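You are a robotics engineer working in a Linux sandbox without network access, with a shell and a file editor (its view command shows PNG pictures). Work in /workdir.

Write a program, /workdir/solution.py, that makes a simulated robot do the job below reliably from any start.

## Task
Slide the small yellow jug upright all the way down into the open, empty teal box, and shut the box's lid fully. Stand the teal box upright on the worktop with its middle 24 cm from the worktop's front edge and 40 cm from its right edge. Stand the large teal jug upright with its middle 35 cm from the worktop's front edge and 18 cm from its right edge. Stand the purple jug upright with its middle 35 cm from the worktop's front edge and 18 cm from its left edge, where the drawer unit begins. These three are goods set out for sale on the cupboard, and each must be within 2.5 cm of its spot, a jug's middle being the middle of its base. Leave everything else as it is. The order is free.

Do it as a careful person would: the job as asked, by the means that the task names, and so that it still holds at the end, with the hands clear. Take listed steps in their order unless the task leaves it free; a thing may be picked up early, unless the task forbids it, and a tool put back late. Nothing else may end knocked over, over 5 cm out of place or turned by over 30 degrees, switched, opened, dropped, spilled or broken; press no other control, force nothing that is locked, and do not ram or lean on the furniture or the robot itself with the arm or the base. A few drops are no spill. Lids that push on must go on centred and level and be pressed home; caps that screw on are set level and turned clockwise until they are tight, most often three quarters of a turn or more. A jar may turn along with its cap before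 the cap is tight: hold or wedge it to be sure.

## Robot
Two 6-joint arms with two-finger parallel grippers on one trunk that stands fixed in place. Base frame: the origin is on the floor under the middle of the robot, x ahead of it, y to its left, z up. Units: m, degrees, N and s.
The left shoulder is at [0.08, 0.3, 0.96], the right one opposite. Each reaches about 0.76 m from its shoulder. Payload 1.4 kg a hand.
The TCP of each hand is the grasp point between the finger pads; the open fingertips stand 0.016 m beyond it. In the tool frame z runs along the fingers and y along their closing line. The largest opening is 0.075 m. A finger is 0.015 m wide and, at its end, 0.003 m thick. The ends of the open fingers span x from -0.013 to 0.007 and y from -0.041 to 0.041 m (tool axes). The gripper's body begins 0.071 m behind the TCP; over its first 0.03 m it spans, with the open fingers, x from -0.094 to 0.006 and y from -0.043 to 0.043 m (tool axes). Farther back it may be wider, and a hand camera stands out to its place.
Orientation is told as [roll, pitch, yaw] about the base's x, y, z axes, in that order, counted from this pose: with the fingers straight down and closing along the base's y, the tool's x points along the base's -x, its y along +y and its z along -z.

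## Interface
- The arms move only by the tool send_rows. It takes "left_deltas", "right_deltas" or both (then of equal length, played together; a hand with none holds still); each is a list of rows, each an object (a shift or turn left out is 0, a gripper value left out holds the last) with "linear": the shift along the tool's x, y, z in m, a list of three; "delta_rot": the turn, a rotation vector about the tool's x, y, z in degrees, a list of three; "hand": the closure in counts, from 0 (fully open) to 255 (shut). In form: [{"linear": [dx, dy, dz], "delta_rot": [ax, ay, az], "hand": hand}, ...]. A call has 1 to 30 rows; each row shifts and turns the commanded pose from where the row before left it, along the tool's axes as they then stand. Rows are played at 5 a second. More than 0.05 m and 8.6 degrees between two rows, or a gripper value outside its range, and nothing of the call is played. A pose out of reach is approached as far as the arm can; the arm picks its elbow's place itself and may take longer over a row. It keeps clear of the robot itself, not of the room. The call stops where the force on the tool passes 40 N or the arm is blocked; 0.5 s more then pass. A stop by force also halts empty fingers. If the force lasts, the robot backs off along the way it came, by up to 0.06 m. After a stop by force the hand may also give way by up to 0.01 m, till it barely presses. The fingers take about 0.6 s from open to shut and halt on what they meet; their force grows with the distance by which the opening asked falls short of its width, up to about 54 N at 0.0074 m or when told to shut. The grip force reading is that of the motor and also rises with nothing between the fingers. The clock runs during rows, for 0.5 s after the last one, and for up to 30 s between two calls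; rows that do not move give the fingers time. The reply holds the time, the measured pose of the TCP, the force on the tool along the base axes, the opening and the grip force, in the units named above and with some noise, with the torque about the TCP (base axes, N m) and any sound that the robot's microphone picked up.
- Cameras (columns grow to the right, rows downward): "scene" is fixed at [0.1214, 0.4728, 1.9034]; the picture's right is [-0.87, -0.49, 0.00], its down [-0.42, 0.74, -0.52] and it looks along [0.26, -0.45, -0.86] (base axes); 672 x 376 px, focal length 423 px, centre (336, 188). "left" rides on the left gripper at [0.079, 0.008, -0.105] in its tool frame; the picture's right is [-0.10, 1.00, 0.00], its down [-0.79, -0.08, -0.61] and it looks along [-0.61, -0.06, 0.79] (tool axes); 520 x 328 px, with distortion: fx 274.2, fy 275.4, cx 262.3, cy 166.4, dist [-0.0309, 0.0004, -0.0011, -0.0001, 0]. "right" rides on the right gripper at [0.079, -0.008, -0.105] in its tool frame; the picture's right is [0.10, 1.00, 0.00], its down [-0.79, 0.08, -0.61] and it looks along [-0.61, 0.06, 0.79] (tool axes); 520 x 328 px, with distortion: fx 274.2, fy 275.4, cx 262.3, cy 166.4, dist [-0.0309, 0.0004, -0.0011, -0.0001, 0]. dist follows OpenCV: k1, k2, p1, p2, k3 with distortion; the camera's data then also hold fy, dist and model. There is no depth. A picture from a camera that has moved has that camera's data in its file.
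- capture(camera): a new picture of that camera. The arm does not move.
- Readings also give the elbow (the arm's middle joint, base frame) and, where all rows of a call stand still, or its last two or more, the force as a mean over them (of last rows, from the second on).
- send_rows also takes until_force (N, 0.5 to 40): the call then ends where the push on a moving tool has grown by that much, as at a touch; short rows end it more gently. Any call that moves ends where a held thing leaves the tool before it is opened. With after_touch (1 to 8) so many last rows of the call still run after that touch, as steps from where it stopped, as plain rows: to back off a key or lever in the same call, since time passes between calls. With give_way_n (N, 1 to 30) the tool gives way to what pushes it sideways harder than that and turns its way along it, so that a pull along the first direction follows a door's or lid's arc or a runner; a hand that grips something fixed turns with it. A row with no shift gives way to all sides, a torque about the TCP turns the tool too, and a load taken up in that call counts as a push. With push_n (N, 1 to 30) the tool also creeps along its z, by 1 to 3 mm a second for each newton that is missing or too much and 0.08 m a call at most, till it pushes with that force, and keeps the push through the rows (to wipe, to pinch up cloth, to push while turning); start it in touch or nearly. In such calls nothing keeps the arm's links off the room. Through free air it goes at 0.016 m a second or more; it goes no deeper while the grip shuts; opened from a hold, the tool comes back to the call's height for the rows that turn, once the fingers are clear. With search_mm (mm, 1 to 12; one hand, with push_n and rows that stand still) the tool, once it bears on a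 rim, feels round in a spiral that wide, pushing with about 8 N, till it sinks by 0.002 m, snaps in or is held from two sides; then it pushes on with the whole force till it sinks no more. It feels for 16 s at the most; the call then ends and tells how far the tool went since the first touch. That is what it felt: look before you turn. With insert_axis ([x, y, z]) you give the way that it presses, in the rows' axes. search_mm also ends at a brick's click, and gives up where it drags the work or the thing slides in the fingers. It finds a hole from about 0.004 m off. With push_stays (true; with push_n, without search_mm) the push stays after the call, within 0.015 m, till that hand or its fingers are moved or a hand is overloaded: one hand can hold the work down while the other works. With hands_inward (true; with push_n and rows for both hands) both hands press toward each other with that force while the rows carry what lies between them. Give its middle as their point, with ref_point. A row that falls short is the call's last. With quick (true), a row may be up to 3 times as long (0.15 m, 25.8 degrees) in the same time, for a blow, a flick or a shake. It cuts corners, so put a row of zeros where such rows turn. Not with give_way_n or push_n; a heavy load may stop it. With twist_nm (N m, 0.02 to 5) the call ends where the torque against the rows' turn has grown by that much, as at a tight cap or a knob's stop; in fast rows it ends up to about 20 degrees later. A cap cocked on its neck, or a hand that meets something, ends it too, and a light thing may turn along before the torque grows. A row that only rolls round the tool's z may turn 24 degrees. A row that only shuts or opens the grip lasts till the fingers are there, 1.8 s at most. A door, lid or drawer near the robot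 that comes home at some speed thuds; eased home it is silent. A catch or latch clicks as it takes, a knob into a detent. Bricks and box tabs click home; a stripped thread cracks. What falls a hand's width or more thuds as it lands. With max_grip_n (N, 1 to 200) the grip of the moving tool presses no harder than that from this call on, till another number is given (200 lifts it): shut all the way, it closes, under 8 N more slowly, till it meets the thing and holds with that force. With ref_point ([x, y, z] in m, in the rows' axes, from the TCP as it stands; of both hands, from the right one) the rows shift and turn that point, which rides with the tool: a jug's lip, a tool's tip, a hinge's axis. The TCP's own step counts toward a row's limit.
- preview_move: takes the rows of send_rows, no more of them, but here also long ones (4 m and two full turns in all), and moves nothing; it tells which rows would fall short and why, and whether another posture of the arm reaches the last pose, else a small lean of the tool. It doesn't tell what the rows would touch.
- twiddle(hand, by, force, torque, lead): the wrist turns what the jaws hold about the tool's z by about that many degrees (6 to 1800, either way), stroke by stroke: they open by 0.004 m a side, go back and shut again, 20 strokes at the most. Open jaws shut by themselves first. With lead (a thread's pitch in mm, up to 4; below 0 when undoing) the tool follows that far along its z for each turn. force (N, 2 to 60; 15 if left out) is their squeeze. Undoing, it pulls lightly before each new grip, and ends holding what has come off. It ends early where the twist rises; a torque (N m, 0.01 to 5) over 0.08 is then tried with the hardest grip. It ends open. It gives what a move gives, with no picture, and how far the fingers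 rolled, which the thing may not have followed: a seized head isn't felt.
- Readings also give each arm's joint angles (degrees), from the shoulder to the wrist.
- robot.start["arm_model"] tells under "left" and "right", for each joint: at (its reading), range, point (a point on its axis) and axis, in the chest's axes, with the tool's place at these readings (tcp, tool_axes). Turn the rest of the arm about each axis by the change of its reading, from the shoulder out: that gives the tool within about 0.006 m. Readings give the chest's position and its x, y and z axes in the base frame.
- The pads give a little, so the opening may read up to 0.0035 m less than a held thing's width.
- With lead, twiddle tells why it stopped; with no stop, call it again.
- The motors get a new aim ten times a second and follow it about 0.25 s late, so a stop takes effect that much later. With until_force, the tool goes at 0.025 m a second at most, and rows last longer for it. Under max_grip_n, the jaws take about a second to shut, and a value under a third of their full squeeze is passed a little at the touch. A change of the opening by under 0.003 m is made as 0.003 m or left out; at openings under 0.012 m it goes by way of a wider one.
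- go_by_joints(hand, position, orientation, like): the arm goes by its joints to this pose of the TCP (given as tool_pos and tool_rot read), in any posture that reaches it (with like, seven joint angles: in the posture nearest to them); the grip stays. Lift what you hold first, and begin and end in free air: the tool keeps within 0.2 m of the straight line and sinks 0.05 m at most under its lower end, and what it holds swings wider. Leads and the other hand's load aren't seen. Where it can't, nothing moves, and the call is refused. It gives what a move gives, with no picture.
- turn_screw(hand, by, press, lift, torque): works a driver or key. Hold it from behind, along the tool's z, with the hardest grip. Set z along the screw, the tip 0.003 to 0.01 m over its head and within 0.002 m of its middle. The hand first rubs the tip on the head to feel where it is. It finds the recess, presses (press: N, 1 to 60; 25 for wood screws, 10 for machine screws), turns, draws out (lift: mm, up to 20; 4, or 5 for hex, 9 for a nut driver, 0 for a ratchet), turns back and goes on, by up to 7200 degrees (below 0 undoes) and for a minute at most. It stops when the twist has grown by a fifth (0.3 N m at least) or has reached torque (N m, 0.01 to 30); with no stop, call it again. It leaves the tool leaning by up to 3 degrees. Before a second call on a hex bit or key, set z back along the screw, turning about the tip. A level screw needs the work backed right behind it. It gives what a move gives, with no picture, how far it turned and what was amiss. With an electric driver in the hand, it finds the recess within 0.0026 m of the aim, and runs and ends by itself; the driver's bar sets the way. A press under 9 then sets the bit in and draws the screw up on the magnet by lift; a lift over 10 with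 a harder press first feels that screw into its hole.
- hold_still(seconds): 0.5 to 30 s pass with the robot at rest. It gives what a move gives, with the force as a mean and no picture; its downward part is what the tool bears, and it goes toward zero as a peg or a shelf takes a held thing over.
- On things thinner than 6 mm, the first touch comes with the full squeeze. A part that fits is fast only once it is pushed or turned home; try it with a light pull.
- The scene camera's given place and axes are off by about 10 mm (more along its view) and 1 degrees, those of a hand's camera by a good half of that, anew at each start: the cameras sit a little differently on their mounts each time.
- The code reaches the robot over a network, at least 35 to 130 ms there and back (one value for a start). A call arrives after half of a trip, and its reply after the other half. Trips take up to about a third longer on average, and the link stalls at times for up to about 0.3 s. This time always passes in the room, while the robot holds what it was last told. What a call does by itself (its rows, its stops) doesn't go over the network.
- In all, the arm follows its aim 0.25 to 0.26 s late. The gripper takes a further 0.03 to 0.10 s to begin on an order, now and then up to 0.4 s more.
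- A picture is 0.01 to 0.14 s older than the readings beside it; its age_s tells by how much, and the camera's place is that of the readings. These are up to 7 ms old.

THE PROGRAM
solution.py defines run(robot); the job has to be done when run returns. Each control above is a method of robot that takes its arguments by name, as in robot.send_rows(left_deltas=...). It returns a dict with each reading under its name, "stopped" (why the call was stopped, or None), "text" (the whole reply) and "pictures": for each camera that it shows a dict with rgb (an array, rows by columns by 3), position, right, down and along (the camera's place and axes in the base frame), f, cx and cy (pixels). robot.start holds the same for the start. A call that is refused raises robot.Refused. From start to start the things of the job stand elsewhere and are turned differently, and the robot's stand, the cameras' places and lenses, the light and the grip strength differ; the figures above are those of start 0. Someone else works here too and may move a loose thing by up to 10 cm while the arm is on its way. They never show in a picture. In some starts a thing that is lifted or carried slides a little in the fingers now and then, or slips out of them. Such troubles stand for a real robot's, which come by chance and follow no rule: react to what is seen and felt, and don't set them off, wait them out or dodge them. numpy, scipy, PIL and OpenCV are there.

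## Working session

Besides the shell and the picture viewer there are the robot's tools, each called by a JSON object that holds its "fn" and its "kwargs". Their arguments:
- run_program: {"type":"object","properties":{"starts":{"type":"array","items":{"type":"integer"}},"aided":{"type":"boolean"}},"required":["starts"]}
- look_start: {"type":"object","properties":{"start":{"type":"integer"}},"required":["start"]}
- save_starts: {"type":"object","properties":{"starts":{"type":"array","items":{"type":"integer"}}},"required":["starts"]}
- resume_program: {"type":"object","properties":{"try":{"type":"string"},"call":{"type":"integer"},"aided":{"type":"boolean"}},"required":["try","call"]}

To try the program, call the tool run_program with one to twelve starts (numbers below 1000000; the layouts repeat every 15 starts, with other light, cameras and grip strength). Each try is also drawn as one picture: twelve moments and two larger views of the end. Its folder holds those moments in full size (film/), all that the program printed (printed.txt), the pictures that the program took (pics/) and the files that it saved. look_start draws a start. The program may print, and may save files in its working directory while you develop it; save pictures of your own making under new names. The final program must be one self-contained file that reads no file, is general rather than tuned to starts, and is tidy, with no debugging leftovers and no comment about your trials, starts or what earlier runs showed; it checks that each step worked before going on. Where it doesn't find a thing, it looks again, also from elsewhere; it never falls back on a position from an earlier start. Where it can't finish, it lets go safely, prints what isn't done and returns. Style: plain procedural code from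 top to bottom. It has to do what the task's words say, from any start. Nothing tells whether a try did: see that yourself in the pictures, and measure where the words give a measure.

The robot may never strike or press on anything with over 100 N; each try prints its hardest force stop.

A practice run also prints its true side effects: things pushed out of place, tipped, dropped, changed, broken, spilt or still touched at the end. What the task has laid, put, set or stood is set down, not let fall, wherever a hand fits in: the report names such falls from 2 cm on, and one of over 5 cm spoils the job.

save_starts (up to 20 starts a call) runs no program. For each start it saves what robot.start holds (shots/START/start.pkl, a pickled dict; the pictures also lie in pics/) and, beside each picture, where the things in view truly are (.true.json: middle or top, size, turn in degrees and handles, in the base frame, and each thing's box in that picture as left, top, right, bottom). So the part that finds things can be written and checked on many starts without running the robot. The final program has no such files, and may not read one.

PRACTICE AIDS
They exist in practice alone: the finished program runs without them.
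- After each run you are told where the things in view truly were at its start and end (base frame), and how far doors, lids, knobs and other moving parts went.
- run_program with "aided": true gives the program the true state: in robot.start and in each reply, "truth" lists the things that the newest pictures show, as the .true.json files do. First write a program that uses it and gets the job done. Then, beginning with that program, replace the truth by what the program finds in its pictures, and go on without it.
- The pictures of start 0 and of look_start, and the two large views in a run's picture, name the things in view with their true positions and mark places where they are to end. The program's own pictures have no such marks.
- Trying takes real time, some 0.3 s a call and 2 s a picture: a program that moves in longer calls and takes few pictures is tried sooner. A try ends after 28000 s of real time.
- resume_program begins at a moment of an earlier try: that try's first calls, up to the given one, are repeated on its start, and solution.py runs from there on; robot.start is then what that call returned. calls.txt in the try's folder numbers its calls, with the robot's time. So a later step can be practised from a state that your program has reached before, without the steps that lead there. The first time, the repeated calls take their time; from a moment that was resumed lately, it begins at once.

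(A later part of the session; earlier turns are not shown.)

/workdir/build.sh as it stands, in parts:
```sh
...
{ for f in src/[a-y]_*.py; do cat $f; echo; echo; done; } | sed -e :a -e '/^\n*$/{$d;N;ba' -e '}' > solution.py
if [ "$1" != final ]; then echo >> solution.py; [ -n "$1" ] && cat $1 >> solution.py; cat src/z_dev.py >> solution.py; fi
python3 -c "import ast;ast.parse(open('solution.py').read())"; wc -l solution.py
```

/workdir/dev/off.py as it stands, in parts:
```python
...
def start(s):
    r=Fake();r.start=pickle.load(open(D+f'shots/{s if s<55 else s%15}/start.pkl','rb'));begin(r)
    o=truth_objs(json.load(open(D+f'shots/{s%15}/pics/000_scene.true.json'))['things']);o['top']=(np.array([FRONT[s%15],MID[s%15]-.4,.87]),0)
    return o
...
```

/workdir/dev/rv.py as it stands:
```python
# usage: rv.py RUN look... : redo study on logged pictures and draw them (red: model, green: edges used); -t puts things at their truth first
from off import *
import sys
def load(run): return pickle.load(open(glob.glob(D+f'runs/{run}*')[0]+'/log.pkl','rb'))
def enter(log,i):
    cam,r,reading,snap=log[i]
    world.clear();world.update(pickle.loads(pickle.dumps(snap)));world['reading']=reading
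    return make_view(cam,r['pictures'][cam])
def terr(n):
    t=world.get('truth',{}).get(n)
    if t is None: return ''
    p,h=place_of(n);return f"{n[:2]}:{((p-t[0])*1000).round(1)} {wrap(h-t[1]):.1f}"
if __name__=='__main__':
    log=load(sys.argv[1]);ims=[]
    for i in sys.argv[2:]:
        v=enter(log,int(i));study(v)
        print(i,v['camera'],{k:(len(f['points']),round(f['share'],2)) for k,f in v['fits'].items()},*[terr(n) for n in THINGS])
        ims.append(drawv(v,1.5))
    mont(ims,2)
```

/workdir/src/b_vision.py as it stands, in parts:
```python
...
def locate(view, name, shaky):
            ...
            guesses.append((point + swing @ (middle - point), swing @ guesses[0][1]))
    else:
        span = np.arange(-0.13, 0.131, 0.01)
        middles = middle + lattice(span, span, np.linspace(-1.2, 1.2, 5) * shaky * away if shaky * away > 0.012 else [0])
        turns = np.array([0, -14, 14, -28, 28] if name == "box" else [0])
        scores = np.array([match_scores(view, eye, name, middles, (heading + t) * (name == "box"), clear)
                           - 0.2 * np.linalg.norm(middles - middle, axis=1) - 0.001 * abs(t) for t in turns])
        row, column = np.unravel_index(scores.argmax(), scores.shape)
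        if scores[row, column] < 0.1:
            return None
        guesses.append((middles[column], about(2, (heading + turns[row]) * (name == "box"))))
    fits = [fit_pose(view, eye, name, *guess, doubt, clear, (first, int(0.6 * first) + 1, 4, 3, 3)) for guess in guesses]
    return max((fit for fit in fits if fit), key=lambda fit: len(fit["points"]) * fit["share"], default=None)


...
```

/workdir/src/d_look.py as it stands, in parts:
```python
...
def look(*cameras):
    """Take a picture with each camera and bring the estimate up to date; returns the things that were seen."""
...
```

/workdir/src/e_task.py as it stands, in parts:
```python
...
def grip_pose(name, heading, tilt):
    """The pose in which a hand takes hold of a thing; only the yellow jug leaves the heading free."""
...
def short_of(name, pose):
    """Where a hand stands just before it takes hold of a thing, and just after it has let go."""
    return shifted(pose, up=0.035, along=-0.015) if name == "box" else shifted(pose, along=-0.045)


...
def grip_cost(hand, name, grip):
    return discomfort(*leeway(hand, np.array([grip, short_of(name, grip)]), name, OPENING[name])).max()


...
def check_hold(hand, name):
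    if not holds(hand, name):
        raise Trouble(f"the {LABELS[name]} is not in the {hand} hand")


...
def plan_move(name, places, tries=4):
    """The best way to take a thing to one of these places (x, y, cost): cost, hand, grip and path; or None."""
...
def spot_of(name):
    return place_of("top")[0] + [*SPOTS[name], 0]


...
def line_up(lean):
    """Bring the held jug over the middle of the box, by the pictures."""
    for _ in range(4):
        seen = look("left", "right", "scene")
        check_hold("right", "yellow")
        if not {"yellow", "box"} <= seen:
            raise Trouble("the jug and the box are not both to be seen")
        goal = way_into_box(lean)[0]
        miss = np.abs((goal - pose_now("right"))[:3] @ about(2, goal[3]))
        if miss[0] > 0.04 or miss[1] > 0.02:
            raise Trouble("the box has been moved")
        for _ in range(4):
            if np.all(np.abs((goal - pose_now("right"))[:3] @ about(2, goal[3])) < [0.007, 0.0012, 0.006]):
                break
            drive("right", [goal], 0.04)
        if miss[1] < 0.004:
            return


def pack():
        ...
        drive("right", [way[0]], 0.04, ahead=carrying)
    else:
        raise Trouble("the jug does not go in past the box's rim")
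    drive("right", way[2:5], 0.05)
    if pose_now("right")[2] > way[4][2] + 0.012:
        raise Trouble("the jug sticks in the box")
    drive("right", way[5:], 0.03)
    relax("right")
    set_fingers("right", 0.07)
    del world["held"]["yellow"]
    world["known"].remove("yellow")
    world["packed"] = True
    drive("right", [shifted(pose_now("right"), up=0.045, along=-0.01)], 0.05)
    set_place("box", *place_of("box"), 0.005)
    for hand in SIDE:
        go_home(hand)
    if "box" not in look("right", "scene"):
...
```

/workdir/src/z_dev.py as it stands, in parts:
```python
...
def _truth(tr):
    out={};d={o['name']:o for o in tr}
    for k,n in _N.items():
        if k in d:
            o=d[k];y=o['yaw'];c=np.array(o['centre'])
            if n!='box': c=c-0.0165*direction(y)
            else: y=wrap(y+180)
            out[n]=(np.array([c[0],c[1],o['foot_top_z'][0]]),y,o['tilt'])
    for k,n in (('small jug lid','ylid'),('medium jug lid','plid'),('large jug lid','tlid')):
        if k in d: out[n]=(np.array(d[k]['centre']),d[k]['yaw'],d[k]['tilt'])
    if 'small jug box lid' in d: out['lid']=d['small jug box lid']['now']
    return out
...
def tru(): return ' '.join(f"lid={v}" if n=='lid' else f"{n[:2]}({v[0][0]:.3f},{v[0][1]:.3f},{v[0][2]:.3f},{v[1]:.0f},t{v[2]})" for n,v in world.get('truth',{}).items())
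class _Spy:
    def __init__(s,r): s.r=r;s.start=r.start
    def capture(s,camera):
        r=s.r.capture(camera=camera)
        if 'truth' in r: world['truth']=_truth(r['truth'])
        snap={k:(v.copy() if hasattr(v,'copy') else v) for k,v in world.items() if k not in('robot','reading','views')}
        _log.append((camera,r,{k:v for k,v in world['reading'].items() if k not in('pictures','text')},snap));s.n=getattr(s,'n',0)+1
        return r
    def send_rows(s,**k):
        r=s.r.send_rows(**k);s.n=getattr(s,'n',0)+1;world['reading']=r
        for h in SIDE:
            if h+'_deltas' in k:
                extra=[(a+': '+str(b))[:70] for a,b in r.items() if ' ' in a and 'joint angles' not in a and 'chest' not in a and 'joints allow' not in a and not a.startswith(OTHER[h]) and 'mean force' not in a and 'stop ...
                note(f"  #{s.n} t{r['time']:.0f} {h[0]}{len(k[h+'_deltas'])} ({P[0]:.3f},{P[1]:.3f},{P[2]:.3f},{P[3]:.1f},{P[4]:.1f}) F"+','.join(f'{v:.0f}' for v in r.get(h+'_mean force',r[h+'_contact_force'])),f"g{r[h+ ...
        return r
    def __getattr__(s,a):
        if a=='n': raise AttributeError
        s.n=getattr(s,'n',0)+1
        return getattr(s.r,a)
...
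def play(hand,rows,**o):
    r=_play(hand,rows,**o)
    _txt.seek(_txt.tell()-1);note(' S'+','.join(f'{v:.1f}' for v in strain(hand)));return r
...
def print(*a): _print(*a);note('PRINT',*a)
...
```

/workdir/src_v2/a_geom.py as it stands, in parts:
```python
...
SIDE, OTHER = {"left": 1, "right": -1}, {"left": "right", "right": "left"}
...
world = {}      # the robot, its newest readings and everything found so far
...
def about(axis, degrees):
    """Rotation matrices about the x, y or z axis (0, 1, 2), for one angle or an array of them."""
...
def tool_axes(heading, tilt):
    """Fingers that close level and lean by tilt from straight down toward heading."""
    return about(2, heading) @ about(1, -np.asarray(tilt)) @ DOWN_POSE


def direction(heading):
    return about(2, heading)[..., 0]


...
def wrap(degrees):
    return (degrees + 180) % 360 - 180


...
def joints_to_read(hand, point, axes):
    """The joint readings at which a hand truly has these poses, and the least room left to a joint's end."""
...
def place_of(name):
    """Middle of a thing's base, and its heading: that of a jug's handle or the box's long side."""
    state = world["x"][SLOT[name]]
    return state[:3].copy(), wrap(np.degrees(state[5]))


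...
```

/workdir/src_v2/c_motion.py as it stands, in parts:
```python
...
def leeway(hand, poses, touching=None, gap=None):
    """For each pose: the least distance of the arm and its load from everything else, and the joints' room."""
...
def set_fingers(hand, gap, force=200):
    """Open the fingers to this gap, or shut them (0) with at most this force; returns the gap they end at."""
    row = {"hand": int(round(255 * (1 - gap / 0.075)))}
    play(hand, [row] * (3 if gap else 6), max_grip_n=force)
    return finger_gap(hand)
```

View /workdir/z.png

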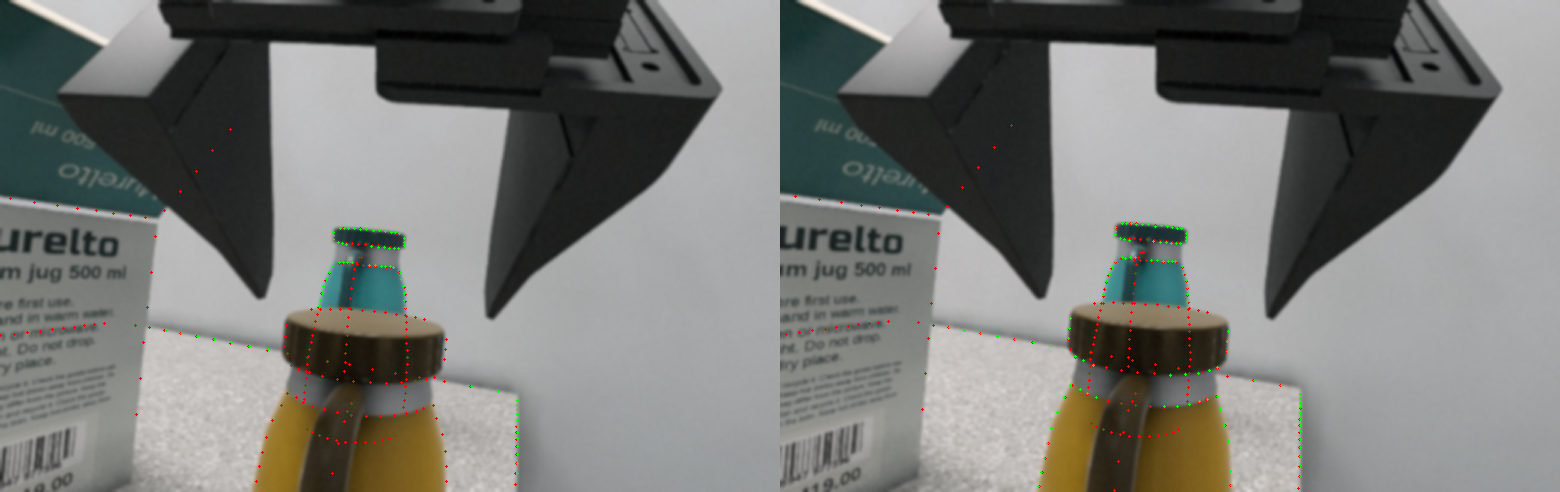

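```bash
cd /workdir; cat > dev/sub.py <<'EOF'
def sub(f,a,b):
    f='/workdir/'+f
    s=open(f).read(); assert s.count(a)==1,(f,a,s.count(a)); open(f,'w').write(s.replace(a,b))
EOF
cd dev; python3 - <<'EOF'
from sub import sub
sub('src/b_vision.py','''        if scores[row, column] < 0.1:
            return None
        guesses.append((middles[column], about(2, (heading + turns[row]) * (name == "box"))))''','''        if scores[row, column] < 0.02:
            return None
        if scores[row, column] > 0.1:
            guesses.append((middles[column], about(2, (heading + turns[row]) * (name == "box"))))''')
sub('src/e_task.py','''        seen = look("left", "right", "scene")
        check_hold("right", "yellow")
        if not {"yellow", "box"} <= seen:
''','''        look("right")
        check_hold("right", "yellow")
        if not {"yellow", "box"} <= look("left") and not {"yellow", "box"} <= look("scene"):
''')
sub('src/e_task.py','''set_fingers("right", 0.07)''','''set_fingers("right", 0.068)''')
sub('src/c_motion.py','''    row = {"hand": int(round(255 * (1 - gap / 0.075)))}
    play(hand, [row] * (3 if gap else 6), max_grip_n=force)''','''    play(hand, [{"hand": int(round(255 * (1 - gap / 0.075)))}, {}, {}], max_grip_n=force)''')
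sub('src/z_dev.py','''(r['stopped'] or '')[:75],*extra)''','''(r['stopped'] or '')[:75],*extra,*_news(r))''')
sub('src/z_dev.py','''class _Spy:''','''_was={}
def _news(r):
    out=[]
    for n,t in (_truth(r['truth']) if 'truth' in r else {}).items():
        if n in('plid','tlid','ylid'): continue
        v=np.array([t/1000]) if n=='lid' else np.r_[t[0],direction(t[1])[:2]*0.05,t[2]/1000]
        if n not in _was or np.abs(v-_was[n]).max()>0.003:
            _was[n]=v;out.append(f"T:lid={t}" if n=='lid' else f"T:{n[:2]}({t[0][0]:.3f},{t[0][1]:.3f},{t[0][2]:.3f},{wrap(t[1]):.0f},t{t[2]})")
    return out
class _Spy:''')
sub('src/z_dev.py',"d={o['name']:o for o in tr}","d={o['name']:o for o in tr if 'centre' in o}")
EOF
cd ..; ./build.sh
```

```text
1615 solution.py
```

{"fn": "run_program", "kwargs": {"starts": [106,107,108,109,110,111,112,113,114,115,116,117], "aided": true}}

```text
start 106: the program ran to its end; ended at 266 s after 173 calls; force stops 0; side effects: none; picture: runs/016_start106/film.png
truly, at the start (base frame, m): small vacuum jug middle [0.585, 0.03, 0.945], turned -33.0 degrees; small jug box middle [0.624, 0.188, 0.966], turned -180.0 degrees; small jug box lid middle [0.624, 0.1, 1.103], turned to 133.6 degrees (shut 0.0, open 170.0); large vacuum jug middle [0.514, -0.27, 0.972], turned -180.0 degrees; medium vacuum jug middle [0.515, 0.32, 0.957], turned -180.0 degrees; medium jug lid middle [0.531, 0.32, 1.04], turned 180.0 degrees; large jug lid middle [0.53, -0.27, 1.07], turned 180.0 degrees; small jug lid middle [0.571, 0.039, 1.015], turned -33.0 degrees; right store cupboard door middle [0.397, -0.199, 0.491], turned to 0.0 degrees (shut 0.0, open 108.0); left store cupboard door middle [0.397, 0.199, 0.491],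 turned to 0.0 degrees (shut 0.0, open 108.0)
truly, at the end (base frame, m): small jug box middle [0.607, -0.004, 0.966], turned -178.0 degrees; small jug box lid middle [0.607, -0.003, 1.061], turned to -0.0 degrees (shut 0.0, open 170.0); large vacuum jug middle [0.698, -0.222, 0.972], turned 179.0 degrees; medium vacuum jug middle [0.699, 0.22, 0.957], turned -178.0 degrees
truly, parts that move: small jug box lid turns from 0 (shut) to 170 (open) degrees: 133.6 at the start, -0 to 133.6 on the way, -0 at the end; right store cupboard door turns from 0 (shut) to 108 (open) degrees: 0 at the start, 0 to 0 on the way, 0 at the end; left store cupboard door turns from 0 (shut) to 108 (open) degrees: 0 at the start, 0 to 0 on the way, 0 at the end
Done.

start 107: the program ran to its end; ended at 296 s after 206 calls; force stops 0; side effects: none; picture: runs/016_start107/film.png
truly, at the start (base frame, m): small vacuum jug middle [0.552, -0.159, 0.945], turned 60.0 degrees; small jug box middle [0.589, 0.091, 0.966], turned -180.0 degrees; store cupboard worktop top [0.648, -0.05, 0.87], turned -90.0 degrees; small jug box lid middle [0.589, 0.003, 1.103], turned to 133.6 degrees (shut 0.0, open 170.0); large vacuum jug middle [0.474, -0.399, 0.972], turned -180.0 degrees; medium vacuum jug middle [0.495, 0.299, 0.957], turned -180.0 degrees; medium jug lid middle [0.511, 0.299, 1.04], turned 180.0 degrees; large jug lid middle [0.49, -0.399, 1.07], turned 180.0 degrees; small jug lid middle [0.544, -0.173, 1.015], turned 60.0 degrees; right store cupboard door middle [0.397, -0.249, 0.491], turned to 0.0 degrees (shut 0.0, open 108.0); left store cupboard door middle [0.397, 0.149, 0.491], turned to 0.0 degrees (shut 0.0, open 108.0)
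truly, at the end (base frame, m): small jug box middle [0.609, -0.056, 0.966], turned -180.0 degrees; small jug box lid middle [0.609, -0.055, 1.061], turned to -0.0 degrees (shut 0.0, open 170.0); large vacuum jug middle [0.698, -0.277, 0.972], turned -171.0 degrees; medium vacuum jug middle [0.7, 0.173, 0.957], turned -178.0 degrees
truly, parts that move: small jug box lid turns from 0 (shut) to 170 (open) degrees: 133.6 at the start, -0 to 133.6 on the way, -0 at the end; right store cupboard door turns from 0 (shut) to 108 (open) degrees: 0 at the start, 0 to 0 on the way, 0 at the end; left store cupboard door turns from 0 (shut) to 108 (open) degrees: 0 at the start, 0 to 0 on the way, 0 at the end
Done.

start 108: the program ran to its end; ended at 262 s after 167 calls; force stops 0; side effects: none; picture: runs/016_start108/film.png
truly, at the start (base frame, m): small vacuum jug middle [0.525, -0.003, 0.945], turned 107.0 degrees; small jug box middle [0.535, 0.15, 0.966], turned -180.0 degrees; small jug box lid middle [0.535, 0.062, 1.103], turned to 133.6 degrees (shut 0.0, open 170.0); large vacuum jug middle [0.452, -0.278, 0.972], turned -180.0 degrees; medium vacuum jug middle [0.453, 0.304, 0.957], turned -180.0 degrees; medium jug lid middle [0.469, 0.304, 1.04], turned 180.0 degrees; large jug lid middle [0.468, -0.278, 1.07], turned 180.0 degrees; right store cupboard door middle [0.397, -0.249, 0.491], turned to 0.0 degrees (shut 0.0, open 108.0); top supply unit drawer middle [0.582, 0.67, 0.744], slid to 0.0 (shut 0.0, open 0.445)
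truly, at the end (base frame, m): small jug box middle [0.607, -0.046, 0.966], turned -179.0 degrees; small jug box lid middle [0.607, -0.045, 1.061], turned to -0.0 degrees (shut 0.0, open 170.0); large vacuum jug middle [0.699, -0.266, 0.972], turned 179.0 degrees; medium vacuum jug middle [0.7, 0.172, 0.957], turned -179.0 degrees
truly, parts that move: small jug box lid turns from 0 (shut) to 170 (open) degrees: 133.6 at the start, -0 to 161 on the way, -0 at the end; right store cupboard door turns from 0 (shut) to 108 (open) degrees: 0 at the start, 0 to 0 on the way, 0 at the end; top supply unit drawer slides from 0 (shut) to 445 (open) mm: 0 at the start, 0 to 0 on the way, 0 at the end
Done.

start 109: the program ran to its end; ended at 244 s after 164 calls; force stops 0; side effects: none; picture: runs/016_start109/film.png
truly, at the start (base frame, m): small vacuum jug middle [0.563, -0.234, 0.945], turned 2.0 degrees; small jug box middle [0.595, -0.031, 0.966], turned -180.0 degrees; small jug box lid middle [0.595, -0.119, 1.103], turned to 133.6 degrees (shut 0.0, open 170.0); large vacuum jug middle [0.483, -0.457, 0.972], turned -180.0 degrees; medium vacuum jug middle [0.461, 0.248, 0.957], turned -180.0 degrees; medium jug lid middle [0.477, 0.248, 1.04], turned 180.0 degrees; small jug lid middle [0.547, -0.235, 1.015], turned 2.0 degrees; large jug lid middle [0.499, -0.457, 1.07], turned 180.0 degrees; top supply unit drawer middle [0.582, 0.62, 0.744], slid to 0.0 (shut 0.0, open 0.445); right store cupboard door middle [0.397, -0.299, 0.491], turned to 0.0 degrees (shut 0.0, open 108.0); microfibre cloth middle [0.647, 0.621, 0.873], its own corners [[0.824, 0.464, 0.873], [0.803, 0.786, 0.875], [0.48, 0.772, 0.873], [0.501, 0.45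, 0.875]], 100% lying open
truly, at the end (base frame, m): small jug box middle [0.609, -0.093, 0.966], turned -178.0 degrees; small jug box lid middle [0.609, -0.092, 1.061], turned to -0.0 degrees (shut 0.0, open 170.0); large vacuum jug middle [0.702, -0.327, 0.972], turned -166.0 degrees; medium vacuum jug middle [0.698, 0.125, 0.957], turned -178.0 degrees
truly, parts that move: small jug box lid turns from 0 (shut) to 170 (open) degrees: 133.6 at the start, -0 to 137.1 on the way, -0 at the end; top supply unit drawer slides from 0 (shut) to 445 (open) mm: 0 at the start, 0 to 0 on the way, 0 at the end; right store cupboard door turns from 0 (shut) to 108 (open) degrees: 0 at the start, 0 to 0 on the way, 0 at the end
Done.

start 110: the program ran to its end; ended at 498 s after 248 calls; force stops 0; side effects: none; picture: runs/016_start110/film.png
truly, at the start (base frame, m): small vacuum jug middle [0.539, -0.25, 0.945], turned -28.0 degrees; small jug box middle [0.578, 0.146, 0.966], turned -180.0 degrees; store cupboard worktop top [0.598, -0.1, 0.87], turned -90.0 degrees; small jug box lid middle [0.578, 0.058, 1.103], turned to 133.6 degrees (shut 0.0, open 170.0); large vacuum jug middle [0.437, -0.402, 0.972], turned -180.0 degrees; medium vacuum jug middle [0.394, 0.19, 0.957], turned -180.0 degrees; medium jug lid middle [0.41, 0.19, 1.04], turned 180.0 degrees; large jug lid middle [0.453, -0.402, 1.07], turned 180.0 degrees; small jug lid middle [0.525, -0.242, 1.015], turned -28.0 degrees
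truly, at the end (base frame, m): small jug box middle [0.56, -0.097, 0.966], turned -176.0 degrees; small jug box lid middle [0.56, -0.096, 1.061], turned to -0.0 degrees (shut 0.0, open 170.0); large vacuum jug middle [0.653, -0.325, 0.972], turned -157.0 degrees; medium vacuum jug middle [0.394, 0.19, 0.957], turned -180.0 degrees; medium jug lid middle [0.41, 0.19, 1.04], turned 180.0 degrees; large jug lid middle [0.668, -0.319, 1.07], turned -157.0 degrees
truly, parts that move: small jug box lid turns from 0 (shut) to 170 (open) degrees: 133.6 at the start, -0 to 170 on the way, -0 at the end; top supply unit drawer slides from 0 (shut) to 445 (open) mm: 0 at the start, 0 to 0 on the way, 0 at the end
Trouble: the right hand was stopped on its way.
Trouble: the right hand was stopped on its way.
Trouble: the right hand was stopped on its way.
Trouble: the right hand was stopped on its way.
Trouble: the right hand was stopped on its way.
Trouble: the right hand was stopped on its way.
Trouble: the right hand was stopped on its way.
Trouble: the right hand was stopped on its way.
Trouble: the right hand was stopped on its way.
Trouble: the right hand was stopped on its way.
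Trouble: the right hand was stopped on its way.
Trouble: the right hand was stopped on its way.
Not done: the purple jug is 26.5 cm from its spot.

start 111: the program ran to its end; ended at 263 s after 175 calls; force stops 0; side effects: none; picture: runs/016_start111/film.png
truly, at the start (base frame, m): small vacuum jug middle [0.584, -0.166, 0.945], turned 46.0 degrees; small jug box middle [0.596, 0.008, 0.966], turned -180.0 degrees; store cupboard worktop top [0.698, -0.1, 0.87], turned -90.0 degrees; small jug box lid middle [0.596, -0.08, 1.103], turned to 133.6 degrees (shut 0.0, open 170.0); large vacuum jug middle [0.525, -0.408, 0.972], turned -180.0 degrees; medium vacuum jug middle [0.47, 0.136, 0.957], turned -180.0 degrees; medium jug lid middle [0.486, 0.136, 1.04], turned 180.0 degrees; large jug lid middle [0.541, -0.408, 1.07], turned 180.0 degrees; small jug lid middle [0.573, -0.178, 1.015], turned 46.0 degrees; right store cupboard door middle [0.447, -0.299, 0.491], turned to 0.0 degrees (shut 0.0, open 108.0)
truly, at the end (base frame, m): small jug box middle [0.656, -0.099, 0.966], turned -175.0 degrees; small jug box lid middle [0.656, -0.098, 1.061], turned to -0.0 degrees (shut 0.0, open 170.0); large vacuum jug middle [0.749, -0.327, 0.972], turned 179.0 degrees; medium vacuum jug middle [0.748, 0.111, 0.957], turned -178.0 degrees
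truly, parts that move: small jug box lid turns from 0 (shut) to 170 (open) degrees: 133.6 at the start, -0 to 170 on the way, -0 at the end; right store cupboard door turns from 0 (shut) to 108 (open) degrees: 0 at the start, 0 to 0 on the way, 0 at the end
Done.

start 112: the program ran to its end; ended at 250 s after 167 calls; force stops 0; side effects: none; picture: runs/016_start112/film.png
truly, at the start (base frame, m): small vacuum jug middle [0.531, -0.188, 0.945], turned -3.0 degrees; small jug box middle [0.528, 0.023, 0.966], turned -180.0 degrees; store cupboard worktop top [0.648, -0.05, 0.87], turned -90.0 degrees; small jug box lid middle [0.528, -0.065, 1.103], turned to 133.6 degrees (shut 0.0, open 170.0); large vacuum jug middle [0.472, -0.374, 0.972], turned -180.0 degrees; medium vacuum jug middle [0.461, 0.288, 0.957], turned -180.0 degrees; medium jug lid middle [0.477, 0.288, 1.04], turned 180.0 degrees; small jug lid middle [0.515, -0.187, 1.015], turned -3.0 degrees; large jug lid middle [0.488, -0.374, 1.07], turned 180.0 degrees; right store cupboard door middle [0.397, -0.249, 0.491], turned to 0.0 degrees (shut 0.0, open 108.0); left store cupboard door middle [0.397, 0.149, 0.491], turned to 0.0 degrees (shut 0.0, open 108.0)
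truly, at the end (base frame, m): small jug box middle [0.61, -0.056, 0.966], turned 180.0 degrees; small jug box lid middle [0.61, -0.055, 1.061], turned to -0.0 degrees (shut 0.0, open 170.0); large vacuum jug middle [0.7, -0.279, 0.972], turned -170.0 degrees; medium vacuum jug middle [0.699, 0.172, 0.957], turned -180.0 degrees
truly, parts that move: small jug box lid turns from 0 (shut) to 170 (open) degrees: 133.6 at the start, -0 to 146.7 on the way, -0 at the end; right store cupboard door turns from 0 (shut) to 108 (open) degrees: 0 at the start, 0 to 0 on the way, 0 at the end; left store cupboard door turns from 0 (shut) to 108 (open) degrees: 0 at the start, 0 to 0 on the way, 0 at the end
Done.

start 113: the program ran to its end; ended at 250 s after 168 calls; force stops 0; side effects: none; picture: runs/016_start113/film.png
truly, at the start (base frame, m): small vacuum jug middle [0.538, -0.128, 0.945], turned -31.0 degrees; small jug box middle [0.52, 0.069, 0.966], turned -180.0 degrees; store cupboard worktop top [0.648, 0.0, 0.87], turned -90.0 degrees; small jug box lid middle [0.52, -0.019, 1.103], turned to 133.6 degrees (shut 0.0, open 170.0); large vacuum jug middle [0.455, -0.335, 0.972], turned -180.0 degrees; medium vacuum jug middle [0.498, 0.263, 0.957], turned -180.0 degrees; medium jug lid middle [0.514, 0.263, 1.04], turned 180.0 degrees; large jug lid middle [0.471, -0.335, 1.07], turned 180.0 degrees; small jug lid middle [0.524, -0.12, 1.015], turned -31.0 degrees; right store cupboard door middle [0.397, -0.199, 0.491], turned to 0.0 degrees (shut 0.0, open 108.0); left store cupboard door middle [0.397, 0.199, 0.491], turned to 0.0 degrees (shut 0.0, open 108.0)
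truly, at the end (base frame, m): small jug box middle [0.605, -0.006, 0.966], turned -177.0 degrees; small jug box lid middle [0.605, -0.005, 1.061], turned to -0.0 degrees (shut 0.0, open 170.0); large vacuum jug middle [0.7, -0.228, 0.972], turned -167.0 degrees; medium vacuum jug middle [0.697, 0.219, 0.957], turned -179.0 degrees
truly, parts that move: small jug box lid turns from 0 (shut) to 170 (open) degrees: 133.6 at the start, -0 to 170 on the way, -0 at the end; right store cupboard door turns from 0 (shut) to 108 (open) degrees: 0 at the start, 0 to 0 on the way, 0 at the end; left store cupboard door turns from 0 (shut) to 108 (open) degrees: 0 at the start, 0 to 0 on the way, 0 at the end
Done.

start 114: the program ran to its end; ended at 251 s after 164 calls; force stops 0; side effects: none; picture: runs/016_start114/film.png
truly, at the start (base frame, m): small vacuum jug middle [0.556, -0.205, 0.945], turned 59.0 degrees; small jug box middle [0.584, 0.093, 0.966], turned -180.0 degrees; small jug box lid middle [0.584, 0.005, 1.103], turned to 133.6 degrees (shut 0.0, open 170.0); large vacuum jug middle [0.508, -0.367, 0.972], turned -180.0 degrees; medium vacuum jug middle [0.461, 0.251, 0.957], turned -180.0 degrees; medium jug lid middle [0.477, 0.251, 1.04], turned 180.0 degrees; small jug lid middle [0.548, -0.219, 1.015], turned 59.0 degrees; large jug lid middle [0.524, -0.367, 1.07], turned 180.0 degrees; top supply unit drawer middle [0.582, 0.62, 0.744], slid to 0.0 (shut 0.0, open 0.445); right store cupboard door middle [0.397, -0.299, 0.491], turned to 0.0 degrees (shut 0.0, open 108.0); microfibre cloth middle [0.647, 0.621, 0.873], its own corners [[0.824, 0.464, 0.873], [0.803, 0.786, 0.875], [0.48, 0.772, 0.873], [0.501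, 0.45, 0.875]], 100% lying open
truly, at the end (base frame, m): small jug box middle [0.608, -0.095, 0.966], turned -178.0 degrees; small jug box lid middle [0.608, -0.093, 1.061], turned to -0.0 degrees (shut 0.0, open 170.0); large vacuum jug middle [0.7, -0.322, 0.972], turned -172.0 degrees; medium vacuum jug middle [0.699, 0.124, 0.957], turned -178.0 degrees
truly, parts that move: small jug box lid turns from 0 (shut) to 170 (open) degrees: 133.6 at the start, -0 to 142 on the way, -0 at the end; top supply unit drawer slides from 0 (shut) to 445 (open) mm: 0 at the start, 0 to 0 on the way, 0 at the end; right store cupboard door turns from 0 (shut) to 108 (open) degrees: 0 at the start, 0 to 0 on the way, 0 at the end
Done.

start 115: the program ran to its end; ended at 258 s after 174 calls; force stops 0; side effects: none; picture: runs/016_start115/film.png
truly, at the start (base frame, m): small vacuum jug middle [0.564, -0.184, 0.945], turned -86.0 degrees; small jug box middle [0.594, 0.119, 0.966], turned -180.0 degrees; small jug box lid middle [0.594, 0.031, 1.103], turned to 133.6 degrees (shut 0.0, open 170.0); large vacuum jug middle [0.518, -0.319, 0.972], turned -180.0 degrees; medium vacuum jug middle [0.468, 0.332, 0.957], turned -180.0 degrees; medium jug lid middle [0.484, 0.332, 1.04], turned 180.0 degrees; small jug lid middle [0.563, -0.168, 1.015], turned -86.0 degrees; large jug lid middle [0.534, -0.319, 1.07], turned 180.0 degrees; right store cupboard door middle [0.397, -0.199, 0.491], turned to 0.0 degrees (shut 0.0, open 108.0); left store cupboard door middle [0.397, 0.199, 0.491], turned to 0.0 degrees (shut 0.0, open 108.0)
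truly, at the end (base frame, m): small jug box middle [0.603, -0.004, 0.966], turned -180.0 degrees; small jug box lid middle [0.603, -0.002, 1.061], turned to -0.0 degrees (shut 0.0, open 170.0); large vacuum jug middle [0.707, -0.227, 0.972], turned -138.0 degrees; medium vacuum jug middle [0.697, 0.224, 0.957], turned -179.0 degrees
truly, parts that move: small jug box lid turns from 0 (shut) to 170 (open) degrees: 133.6 at the start, -0 to 170 on the way, -0 at the end; right store cupboard door turns from 0 (shut) to 108 (open) degrees: 0 at the start, 0 to 0 on the way, 0 at the end; left store cupboard door turns from 0 (shut) to 108 (open) degrees: 0 at the start, 0 to 0 on the way, 0 at the end
Done.

start 116: the program ran to its end; ended at 305 s after 209 calls; force stops 0; side effects: none; picture: runs/016_start116/film.png
truly, at the start (base frame, m): small vacuum jug middle [0.52, -0.205, 0.945], turned -126.0 degrees; small jug box middle [0.57, 0.008, 0.966], turned -180.0 degrees; store cupboard worktop top [0.648, -0.1, 0.87], turned -90.0 degrees; small jug box lid middle [0.57, -0.08, 1.103], turned to 133.6 degrees (shut 0.0, open 170.0); large vacuum jug middle [0.454, -0.397, 0.972], turned -180.0 degrees; medium vacuum jug middle [0.431, 0.217, 0.957], turned -180.0 degrees; medium jug lid middle [0.447, 0.217, 1.04], turned 180.0 degrees; large jug lid middle [0.47, -0.397, 1.07], turned 180.0 degrees; small jug lid middle [0.53, -0.192, 1.015], turned -126.0 degrees; right store cupboard door middle [0.397, -0.299, 0.491], turned to 0.0 degrees (shut 0.0, open 108.0); top supply unit drawer middle [0.582, 0.62, 0.744], slid to 0.0 (shut 0.0, open 0.445)
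truly, at the end (base frame, m): small jug box middle [0.608, -0.099, 0.966], turned -179.0 degrees; small jug box lid middle [0.608, -0.098, 1.061], turned to -0.0 degrees (shut 0.0, open 170.0); large vacuum jug middle [0.7, -0.327, 0.972], turned -179.0 degrees; medium vacuum jug middle [0.696, 0.12, 0.957], turned -179.0 degrees
truly, parts that move: small jug box lid turns from 0 (shut) to 170 (open) degrees: 133.6 at the start, -0 to 166.6 on the way, -0 at the end; right store cupboard door turns from 0 (shut) to 108 (open) degrees: 0 at the start, 0 to 0 on the way, 0 at the end; top supply unit drawer slides from 0 (shut) to 445 (open) mm: 0 at the start, 0 to 0 on the way, 0 at the end
Done.

start 117: the program ran to its end; ended at 252 s after 172 calls; force stops 0; side effects: none; picture: runs/016_start117/film.png
truly, at the start (base frame, m): small vacuum jug middle [0.577, -0.314, 0.945], turned -66.0 degrees; small jug box middle [0.625, -0.048, 0.966], turned -180.0 degrees; small jug box lid middle [0.625, -0.136, 1.103], turned to 133.6 degrees (shut 0.0, open 170.0); large vacuum jug middle [0.495, -0.486, 0.972], turned -180.0 degrees; medium vacuum jug middle [0.542, 0.187, 0.957], turned -180.0 degrees; small jug lid middle [0.57, -0.299, 1.015], turned -66.0 degrees; medium jug lid middle [0.558, 0.187, 1.04], turned 180.0 degrees; large jug lid middle [0.511, -0.486, 1.07], turned 180.0 degrees; right store cupboard door middle [0.397, -0.349, 0.491], turned to 0.0 degrees (shut 0.0, open 108.0); top supply unit drawer middle [0.582, 0.57, 0.744], slid to 0.0 (shut 0.0, open 0.445); microfibre cloth middle [0.647, 0.571, 0.873], its own corners [[0.824, 0.414, 0.873], [0.803, 0.736, 0.875], [0.48, 0.722, 0.873], [0.501,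 0.4, 0.875]], 100% lying open
truly, at the end (base frame, m): small jug box middle [0.61, -0.147, 0.966], turned -179.0 degrees; small jug box lid middle [0.61, -0.146, 1.061], turned to -0.0 degrees (shut 0.0, open 170.0); large vacuum jug middle [0.707, -0.381, 0.972], turned -142.0 degrees; medium vacuum jug middle [0.7, 0.075, 0.957], turned -178.0 degrees
truly, parts that move: small jug box lid turns from 0 (shut) to 170 (open) degrees: 133.6 at the start, -0 to 170 on the way, -0 at the end; right store cupboard door turns from 0 (shut) to 108 (open) degrees: 0 at the start, 0 to 0 on the way, 0 at the end; top supply unit drawer slides from 0 (shut) to 445 (open) mm: 0 at the start, 0 to 0 on the way, 0 at the end
Done.
```

```bash
cd /workdir; grep -n 'PRINT' runs/016_start110/log.txt | head -2; awk '/PRINT/{c++} c<3' runs/016_start110/log.txt | tail -32 | cut -c1-330; grep -c . runs/016_start110/calls.txt
```

```text
58:PRINT Trouble: the right hand was stopped on its way.
66:PRINT Trouble: the right hand was stopped on its way.
  #37 t51 r4 (0.524,-0.244,1.019,-39.9,43.5) F-4,-1,-4 g63.0/55  S0.0,-0.2,-0.9,-0.0,0.5,-0.2
  #38 t51 r1 (0.523,-0.244,1.019,-40.0,43.4) F-6,-3,-8 g63.0/55  S0.1,-1.3,-1.2,-0.7,1.1,-0.4
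  #39 t52 r1 (0.523,-0.244,1.024,-39.5,43.8) F7,3,-2 g63.0/55  T:ye(0.521,-0.242,0.874,-28,t2) S0.2,-1.8,-1.4,-1.3,1.8,-0.0
  #40 t53 r1 (0.524,-0.244,1.029,-39.8,44.5) F-2,-1,-8 g63.0/55  T:ye(0.523,-0.243,0.880,-28,t1) S0.2,-2.1,-1.2,-1.9,1.9,0.2
  #41 t56 r14 (0.435,-0.385,1.039,-1.8,45.5) F4,-0,-1 g63.0/55  T:ye(0.436,-0.383,0.890,10,t2) S-0.2,-1.3,-0.5,-2.4,-0.7,-0.3
  #42 t58 r4 (0.435,-0.378,1.038,-1.3,45.2) F4,-2,-1 g63.0/55  T:ye(0.435,-0.375,0.890,10,t0) S0.2,-1.5,-0.4,-2.7,-0.1,0.3
  #43 t59 r6 (0.433,-0.379,1.017,-1.3,44.6) F0,-1,2 g63.0/55  T:ye(0.433,-0.375,0.870,10,t0) S0.2,-0.2,0.8,-1.2,-0.0,0.1
  #44 t60 r1 (0.433,-0.379,1.017,-1.4,44.6) F-1,-0,-0 g63.0/55  S0.1,0.0,-0.0,-0.0,-0.0,-0.0
  #45 t61 r3 (0.433,-0.379,1.017,-1.4,44.6) F0,-0,-0 g74.9/0  S0.0,0.0,-0.0,-0.0,-0.0,-0.0
  #46 t63 r6 (0.402,-0.378,1.043,-1.7,43.9) F-0,0,-2 g74.9/0  S-0.1,-0.6,-0.5,0.4,-0.4,-0.4
  #47 t65 r8 (0.239,-0.300,1.122,12.7,33.5) F0,-2,-2 g74.9/0  S0.5,-0.3,-0.2,0.1,0.5,0.6
LOOK 15 r te45/96 pu52/93 ye74/85 bo64/100 to41/100 | ye(0.436,-0.379,0.870,8,t0) T:ye(0.433,-0.375,0.870,10,t0) T:yl(0.433,-0.375,1.015,10,t0)
LOOK 16 s te62/66 pu76/81 ye75/80 to69/99 |
  #50 t99 r15 (0.289,0.122,1.047,27.5,42.6) F-2,-6,-4 g74.9/0  S0.3,0.8,-0.9,0.3,0.4,-0.3
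LOOK 17 r pu45/52 bo30/97 to11/100 |
  #52 t101 r9 (0.296,0.166,1.003,8.8,54.6) F-1,-10,-2 g74.9/0  right hand out of reach, approached as far as the arm can: row 6 (row  S0.0,0.0,0.0,0.0,0.0,0.0
PRINT Trouble: the right hand was stopped on its way.
  #54 t105 r17 (0.238,-0.296,1.115,11.5,33.6) F-1,3,-3 g74.9/0  S-2.1,1.8,-2.5,1.7,-1.7,-2.1
LOOK 18 s te62/66 pu76/81 ye76/81 to69/99 |
LOOK 19 l te63/84 pu45/53 bo51/81 to42/102 |
LOOK 20 r te46/94 pu49/100 ye74/87 bo65/100 to36/95 |
  #58 t140 r15 (0.301,0.125,1.035,25.1,40.7) F-3,-10,-6 g74.9/0  S-0.2,0.8,-2.0,1.5,-0.2,-0.4
LOOK 21 r pu47/52 bo30/100 to12/100 |
  #60 t142 r8 (0.302,0.170,0.991,7.6,55.5) F1,-1,0 g74.9/0  right hand out of reach, approached as far as the arm can: row 6 (row  S0.0,0.0,0.0,0.0,0.0,0.0
PRINT Trouble: the right hand was stopped on its way.
  #62 t146 r17 (0.238,-0.297,1.116,11.4,33.7) F-1,3,-4 g74.9/0  S-1.8,1.7,-2.1,1.4,-1.5,-1.9
LOOK 22 s te62/66 pu76/81 ye74/79 to69/99 |
LOOK 23 l te63/84 pu42/49 bo50/79 to41/100 |
LOOK 24 r te46/94 pu46/94 ye76/90 bo66/100 to38/100 |
  #66 t180 r15 (0.298,0.125,1.036,25.2,40.9) F-3,-9,-5 g74.9/0  S-0.2,0.7,-1.5,1.2,-0.3,-0.4
LOOK 25 r pu46/51 bo30/100 to12/100 |
  #68 t182 r8 (0.300,0.168,0.992,8.1,55.3) F-0,-7,-2 g74.9/0  right hand out of reach, approached as far as the arm can: row 6 (row  S0.0,0.0,0.0,0.0,0.0,0.0
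248
```

View /workdir/runs/016_start110/film.png

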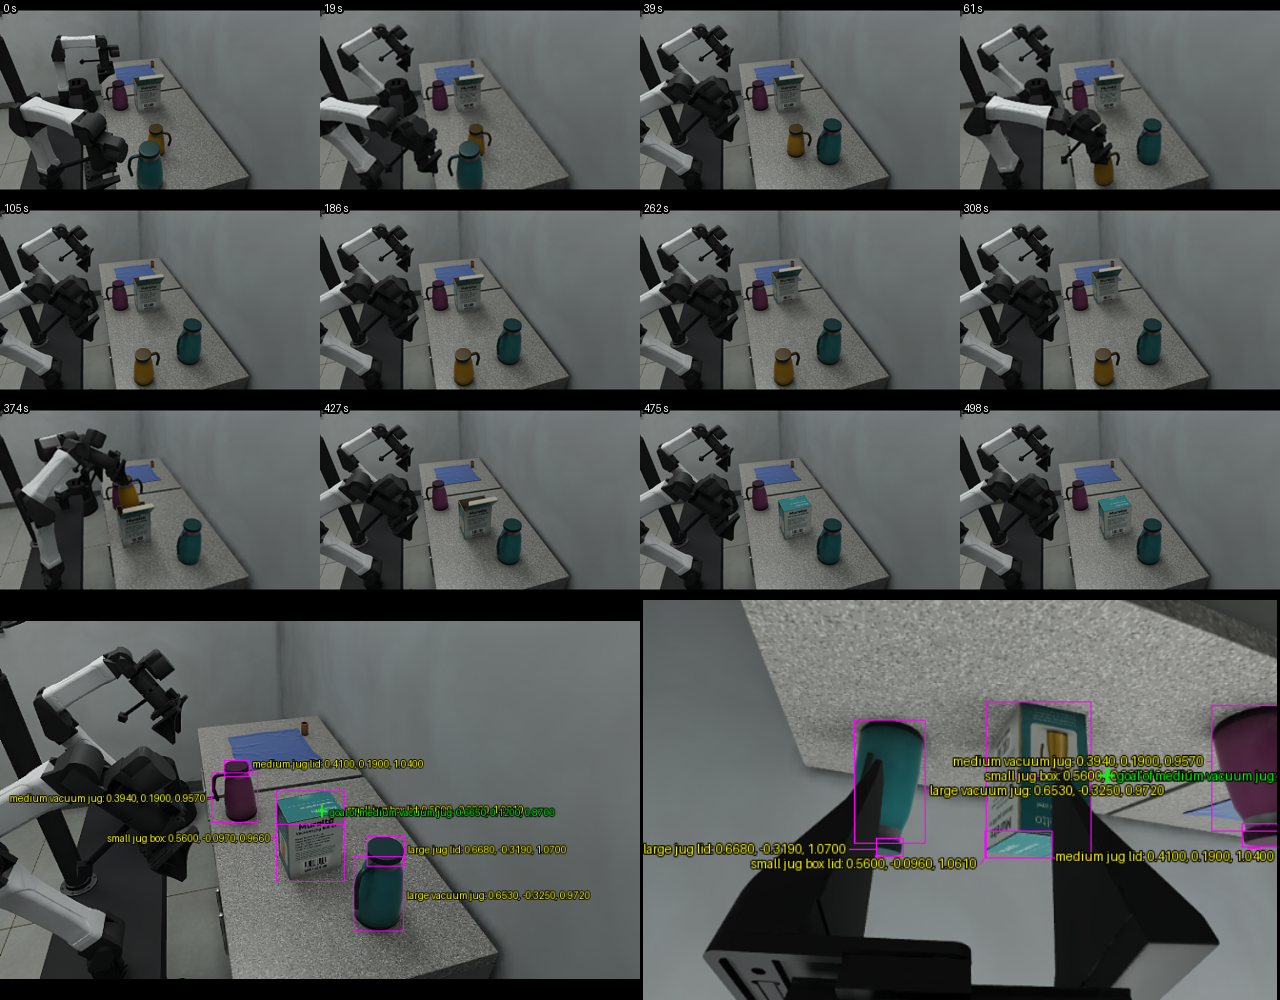

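```bash
cd /workdir; sed -n 50,54p runs/016_start110/calls.txt | cut -c1-700; cat dev/reach.py | head -30; cd dev;  OMP_NUM_THREADS=1 python3 - <<'EOF'
from rv import *
log=load('016_start110')
v=enter(log,20)
for hand in SIDE:
  for tilt in (62,55,48,40,30,20,10):
    g=grip_pose('purple',0,tilt);P=np.array([g,short_of('purple',g)])
    gaps,room=leeway(hand,P,'purple',0.075)
    print(hand,tilt,gaps.round(3),room.round(0),joints_to_read(hand,P[:,:3],tool_axes(P[:,3],P[:,4]))[0].round(0).tolist())
print(world['robot'] if 'robot' in world else '')
s=pickle.load(open(D+'shots/5/start.pkl','rb'));print(s['arm_model']['left']['range'])
EOF
```

```text
50 99.3 s send_rows
51 99.4 s capture
52 101.3 s send_rows
53 105.3 s send_rows
54 105.3 s capture
from off import *
o=start(2)
def room(hand,P):
    P=np.array(P,float);return joints_to_read(hand,P[...,:3],tool_axes(P[...,3],P[...,4]))[1]
# entry: tool tilt T, grasp tilt G, base at the box's middle+0.0165
for G,T in ((50,58),(50,62),(46,58)):
  print('grasp',G,'entry tool',T)
  for h in (-15,0,15,25):
    row=[]
    for y in (-0.25,-0.2,-0.15,-0.1,-0.05,0):
        xs=np.arange(0.3,0.7,0.005);lean=np.radians(T-G)
        P=[[*(np.array([x,y,0])+direction(h)*(0.0165-0.15*np.sin(lean))+UP*(1.06+0.012+0.15*np.cos(lean)+0.045*np.sin(lean))),h,T] for x in xs]
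        ok=room('right',P)>4
        row.append(f"{xs[ok].max():.3f}" if ok.any() else '  -  ')
    print('  h',h,*row)
print('left pinch: least y of the box middle, by x')
for gx in (-0.045,-0.015):
 for T in (50,60,70):
  for h in (-15,0,10,20):
    row=[]
    for x in (0.40,0.45,0.50,0.55,0.6):
        ys=np.arange(-0.3,0.3,0.005)
        P=[[*(np.array([x,y,0.87])+about(2,h)@[gx,0.052,0.19]),h,T] for y in ys]
        ok=room('left',P)>8
        row.append(f"{ys[ok].min():.3f}" if ok.any() else '  -  ')
    print('  gx',gx,'T',T,'h',h,*row)
left 62 [0.013 0.058] [10. 12.] [[-34.0, -33.0, 140.0, 14.0, -27.0, -15.0], [-42.0, -44.0, 138.0, 29.0, -33.0, -20.0]]
left 55 [0.005 0.05 ] [17. 20.] [[-32.0, -29.0, 133.0, 23.0, -23.0, -17.0], [-38.0, -39.0, 130.0, 38.0, -28.0, -21.0]]
left 48 [-0.001  0.044] [24. 27.] [[-29.0, -24.0, 126.0, 32.0, -19.0, -18.0], [-34.0, -33.0, 123.0, 45.0, -22.0, -22.0]]
left 40 [-0.005  0.039] [31. 35.] [[-27.0, -19.0, 119.0, 42.0, -15.0, -18.0], [-30.0, -25.0, 115.0, 53.0, -17.0, -21.0]]
left 30 [-0.005  0.035] [41. 39.] [[-25.0, -11.0, 109.0, 53.0, -10.0, -18.0], [-27.0, -16.0, 104.0, 63.0, -11.0, -20.0]]
left 20 [-0.021  0.023] [39. 29.] [[-22.0, -3.0, 99.0, 63.0, -6.0, -18.0], [-23.0, -6.0, 93.0, 73.0, -7.0, -19.0]]
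left 10 [-0.031  0.013] [28. 18.] [[-20.0, 6.0, 90.0, 73.0, -3.0, -17.0], [-21.0, 4.0, 82.0, 83.0, -3.0, -17.0]]
right 62 [0.012 0.023] [17.  6.] [[71.0, 57.0, 25.0, 73.0, 57.0, 65.0], [76.0, 60.0, 14.0, 88.0, 58.0, 72.0]]
right 55 [0.005 0.018] [-10. -21.] [[70.0, 69.0, -2.0, 92.0, 50.0, 67.0], [74.0, 71.0, -13.0, 105.0, 51.0, 73.0]]
right 48 [0.001 0.036] [-28. -39.] [[68.0, 77.0, -20.0, 105.0, 43.0, 68.0], [71.0, 79.0, -31.0, 117.0, 44.0, 72.0]]
right 40 [0.015 0.058] [-48. -59.] [[66.0, 86.0, -40.0, 119.0, 35.0, 68.0], [69.0, 88.0, -51.0, 131.0, 36.0, 71.0]]
right 30 [0.024 0.052] [-59. -59.] [[63.0, 91.0, -51.0, 129.0, 25.0, 67.0], [65.0, 87.0, -51.0, 134.0, 26.0, 70.0]]
right 20 [0.016 0.048] [-59. -59.] [[60.0, 91.0, -51.0, 132.0, 16.0, 66.0], [62.0, 87.0, -51.0, 137.0, 16.0, 68.0]]
right 10 [0.015 0.046] [-59. -59.] [[58.0, 92.0, -51.0, 136.0, 7.0, 65.0], [58.0, 88.0, -51.0, 140.0, 7.0, 65.0]]

[[-148.0, 173.0], [-88.0, 118.0], [0.0, 0.0], [2.0, 175.0], [-88.0, 88.0], [2.0, 178.0], [-118.0, 118.0]]
```

```bash
cd /workdir; grep -n 'out of reach\|PRINT' runs/016_start110/log.txt | cut -c1-100 | tail -18; cd dev;  OMP_NUM_THREADS=1 python3 - <<'EOF'
from rv import *
log=load('016_start110')
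v=enter(log,len(log)-1)
print({n:place_of(n) for n in world['known']})
_r=route
def route(hand,a,b,**k):
    p=_r(hand,a,b,**k);print('route',hand,a.round(3),b.round(3),p and len(p));return p
print(plan_move('purple',np.array([[*spot_of('purple')[:2],0]])))
for hand in SIDE:
    g=grip_pose('purple',0,62);print(hand,g,grip_cost(hand,'purple',g),leeway(hand,np.array([g,short_of('purple',g)]),'purple',0.075))
EOF
```

```text
82:PRINT Trouble: the right hand was stopped on its way.
109:  #104 t269 r8 (0.302,0.170,0.992,7.7,55.2) F1,-2,0 g74.9/0  right hand out of reach, approached
110:PRINT Trouble: the right hand was stopped on its way.
117:  #112 t281 r8 (0.301,0.172,0.988,6.5,56.7) F0,-8,-2 g74.9/0  right hand out of reach, approache
118:PRINT Trouble: the right hand was stopped on its way.
125:  #120 t292 r9 (0.304,0.176,1.000,11.5,57.3) F-0,-8,-2 g74.9/0  right hand out of reach, approac
126:PRINT Trouble: the right hand was stopped on its way.
133:  #128 t304 r9 (0.302,0.176,1.013,15.2,53.8) F-2,-12,-6 g74.9/0  right hand out of reach, approa
134:PRINT Trouble: the right hand was stopped on its way.
233:  #228 t460 r8 (0.298,0.173,0.993,7.0,56.7) F-1,-7,-3 g74.9/0  right hand out of reach, approach
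234:PRINT Trouble: the right hand was stopped on its way.
241:  #236 t471 r8 (0.299,0.172,0.989,6.4,56.5) F0,-5,-2 g74.9/0  right hand out of reach, approache
242:PRINT Trouble: the right hand was stopped on its way.
249:  #244 t482 r8 (0.300,0.175,0.986,5.1,57.7) F-0,-8,-2 g74.9/0  right hand out of reach, approach
250:PRINT Trouble: the right hand was stopped on its way.
257:  #252 t492 r8 (0.298,0.174,0.987,5.5,57.3) F-0,-10,-3 g74.9/0  right hand out of reach, approac
258:PRINT Trouble: the right hand was stopped on its way.
266:PRINT Not done: the purple jug is 26.5 cm from its spot.
{'purple': (array([0.4099, 0.1874, 0.8701]), np.float64(-180.0)), 'teal': (array([ 0.6696, -0.3218,  0.8703]), np.float64(-156.0)), 'box': (array([ 0.5605, -0.0995,  0.8699]), np.float64(4.309176645622216)), 'top': (array([ 0.3151, -0.5031,  0.8699]), np.float64(0.0034364894091538645))}
(np.float64(1.0983784647085004), 'right', array([ 0.3379,  0.1874,  0.952 ,  0.    , 62.    ]), [array([ 0.5942,  0.1044,  0.95  , 10.    , 62.    ])])
left [ 0.3379  0.1874  0.952   0.     62.    ] 1.0907549485653933 (array([0.0118, 0.0568]), array([11.3033, 13.5765]))
right [ 0.3379  0.1874  0.952   0.     62.    ] 0.6728105985367625 (array([0.0126, 0.021 ]), array([28.9101, 24.6232]))
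```

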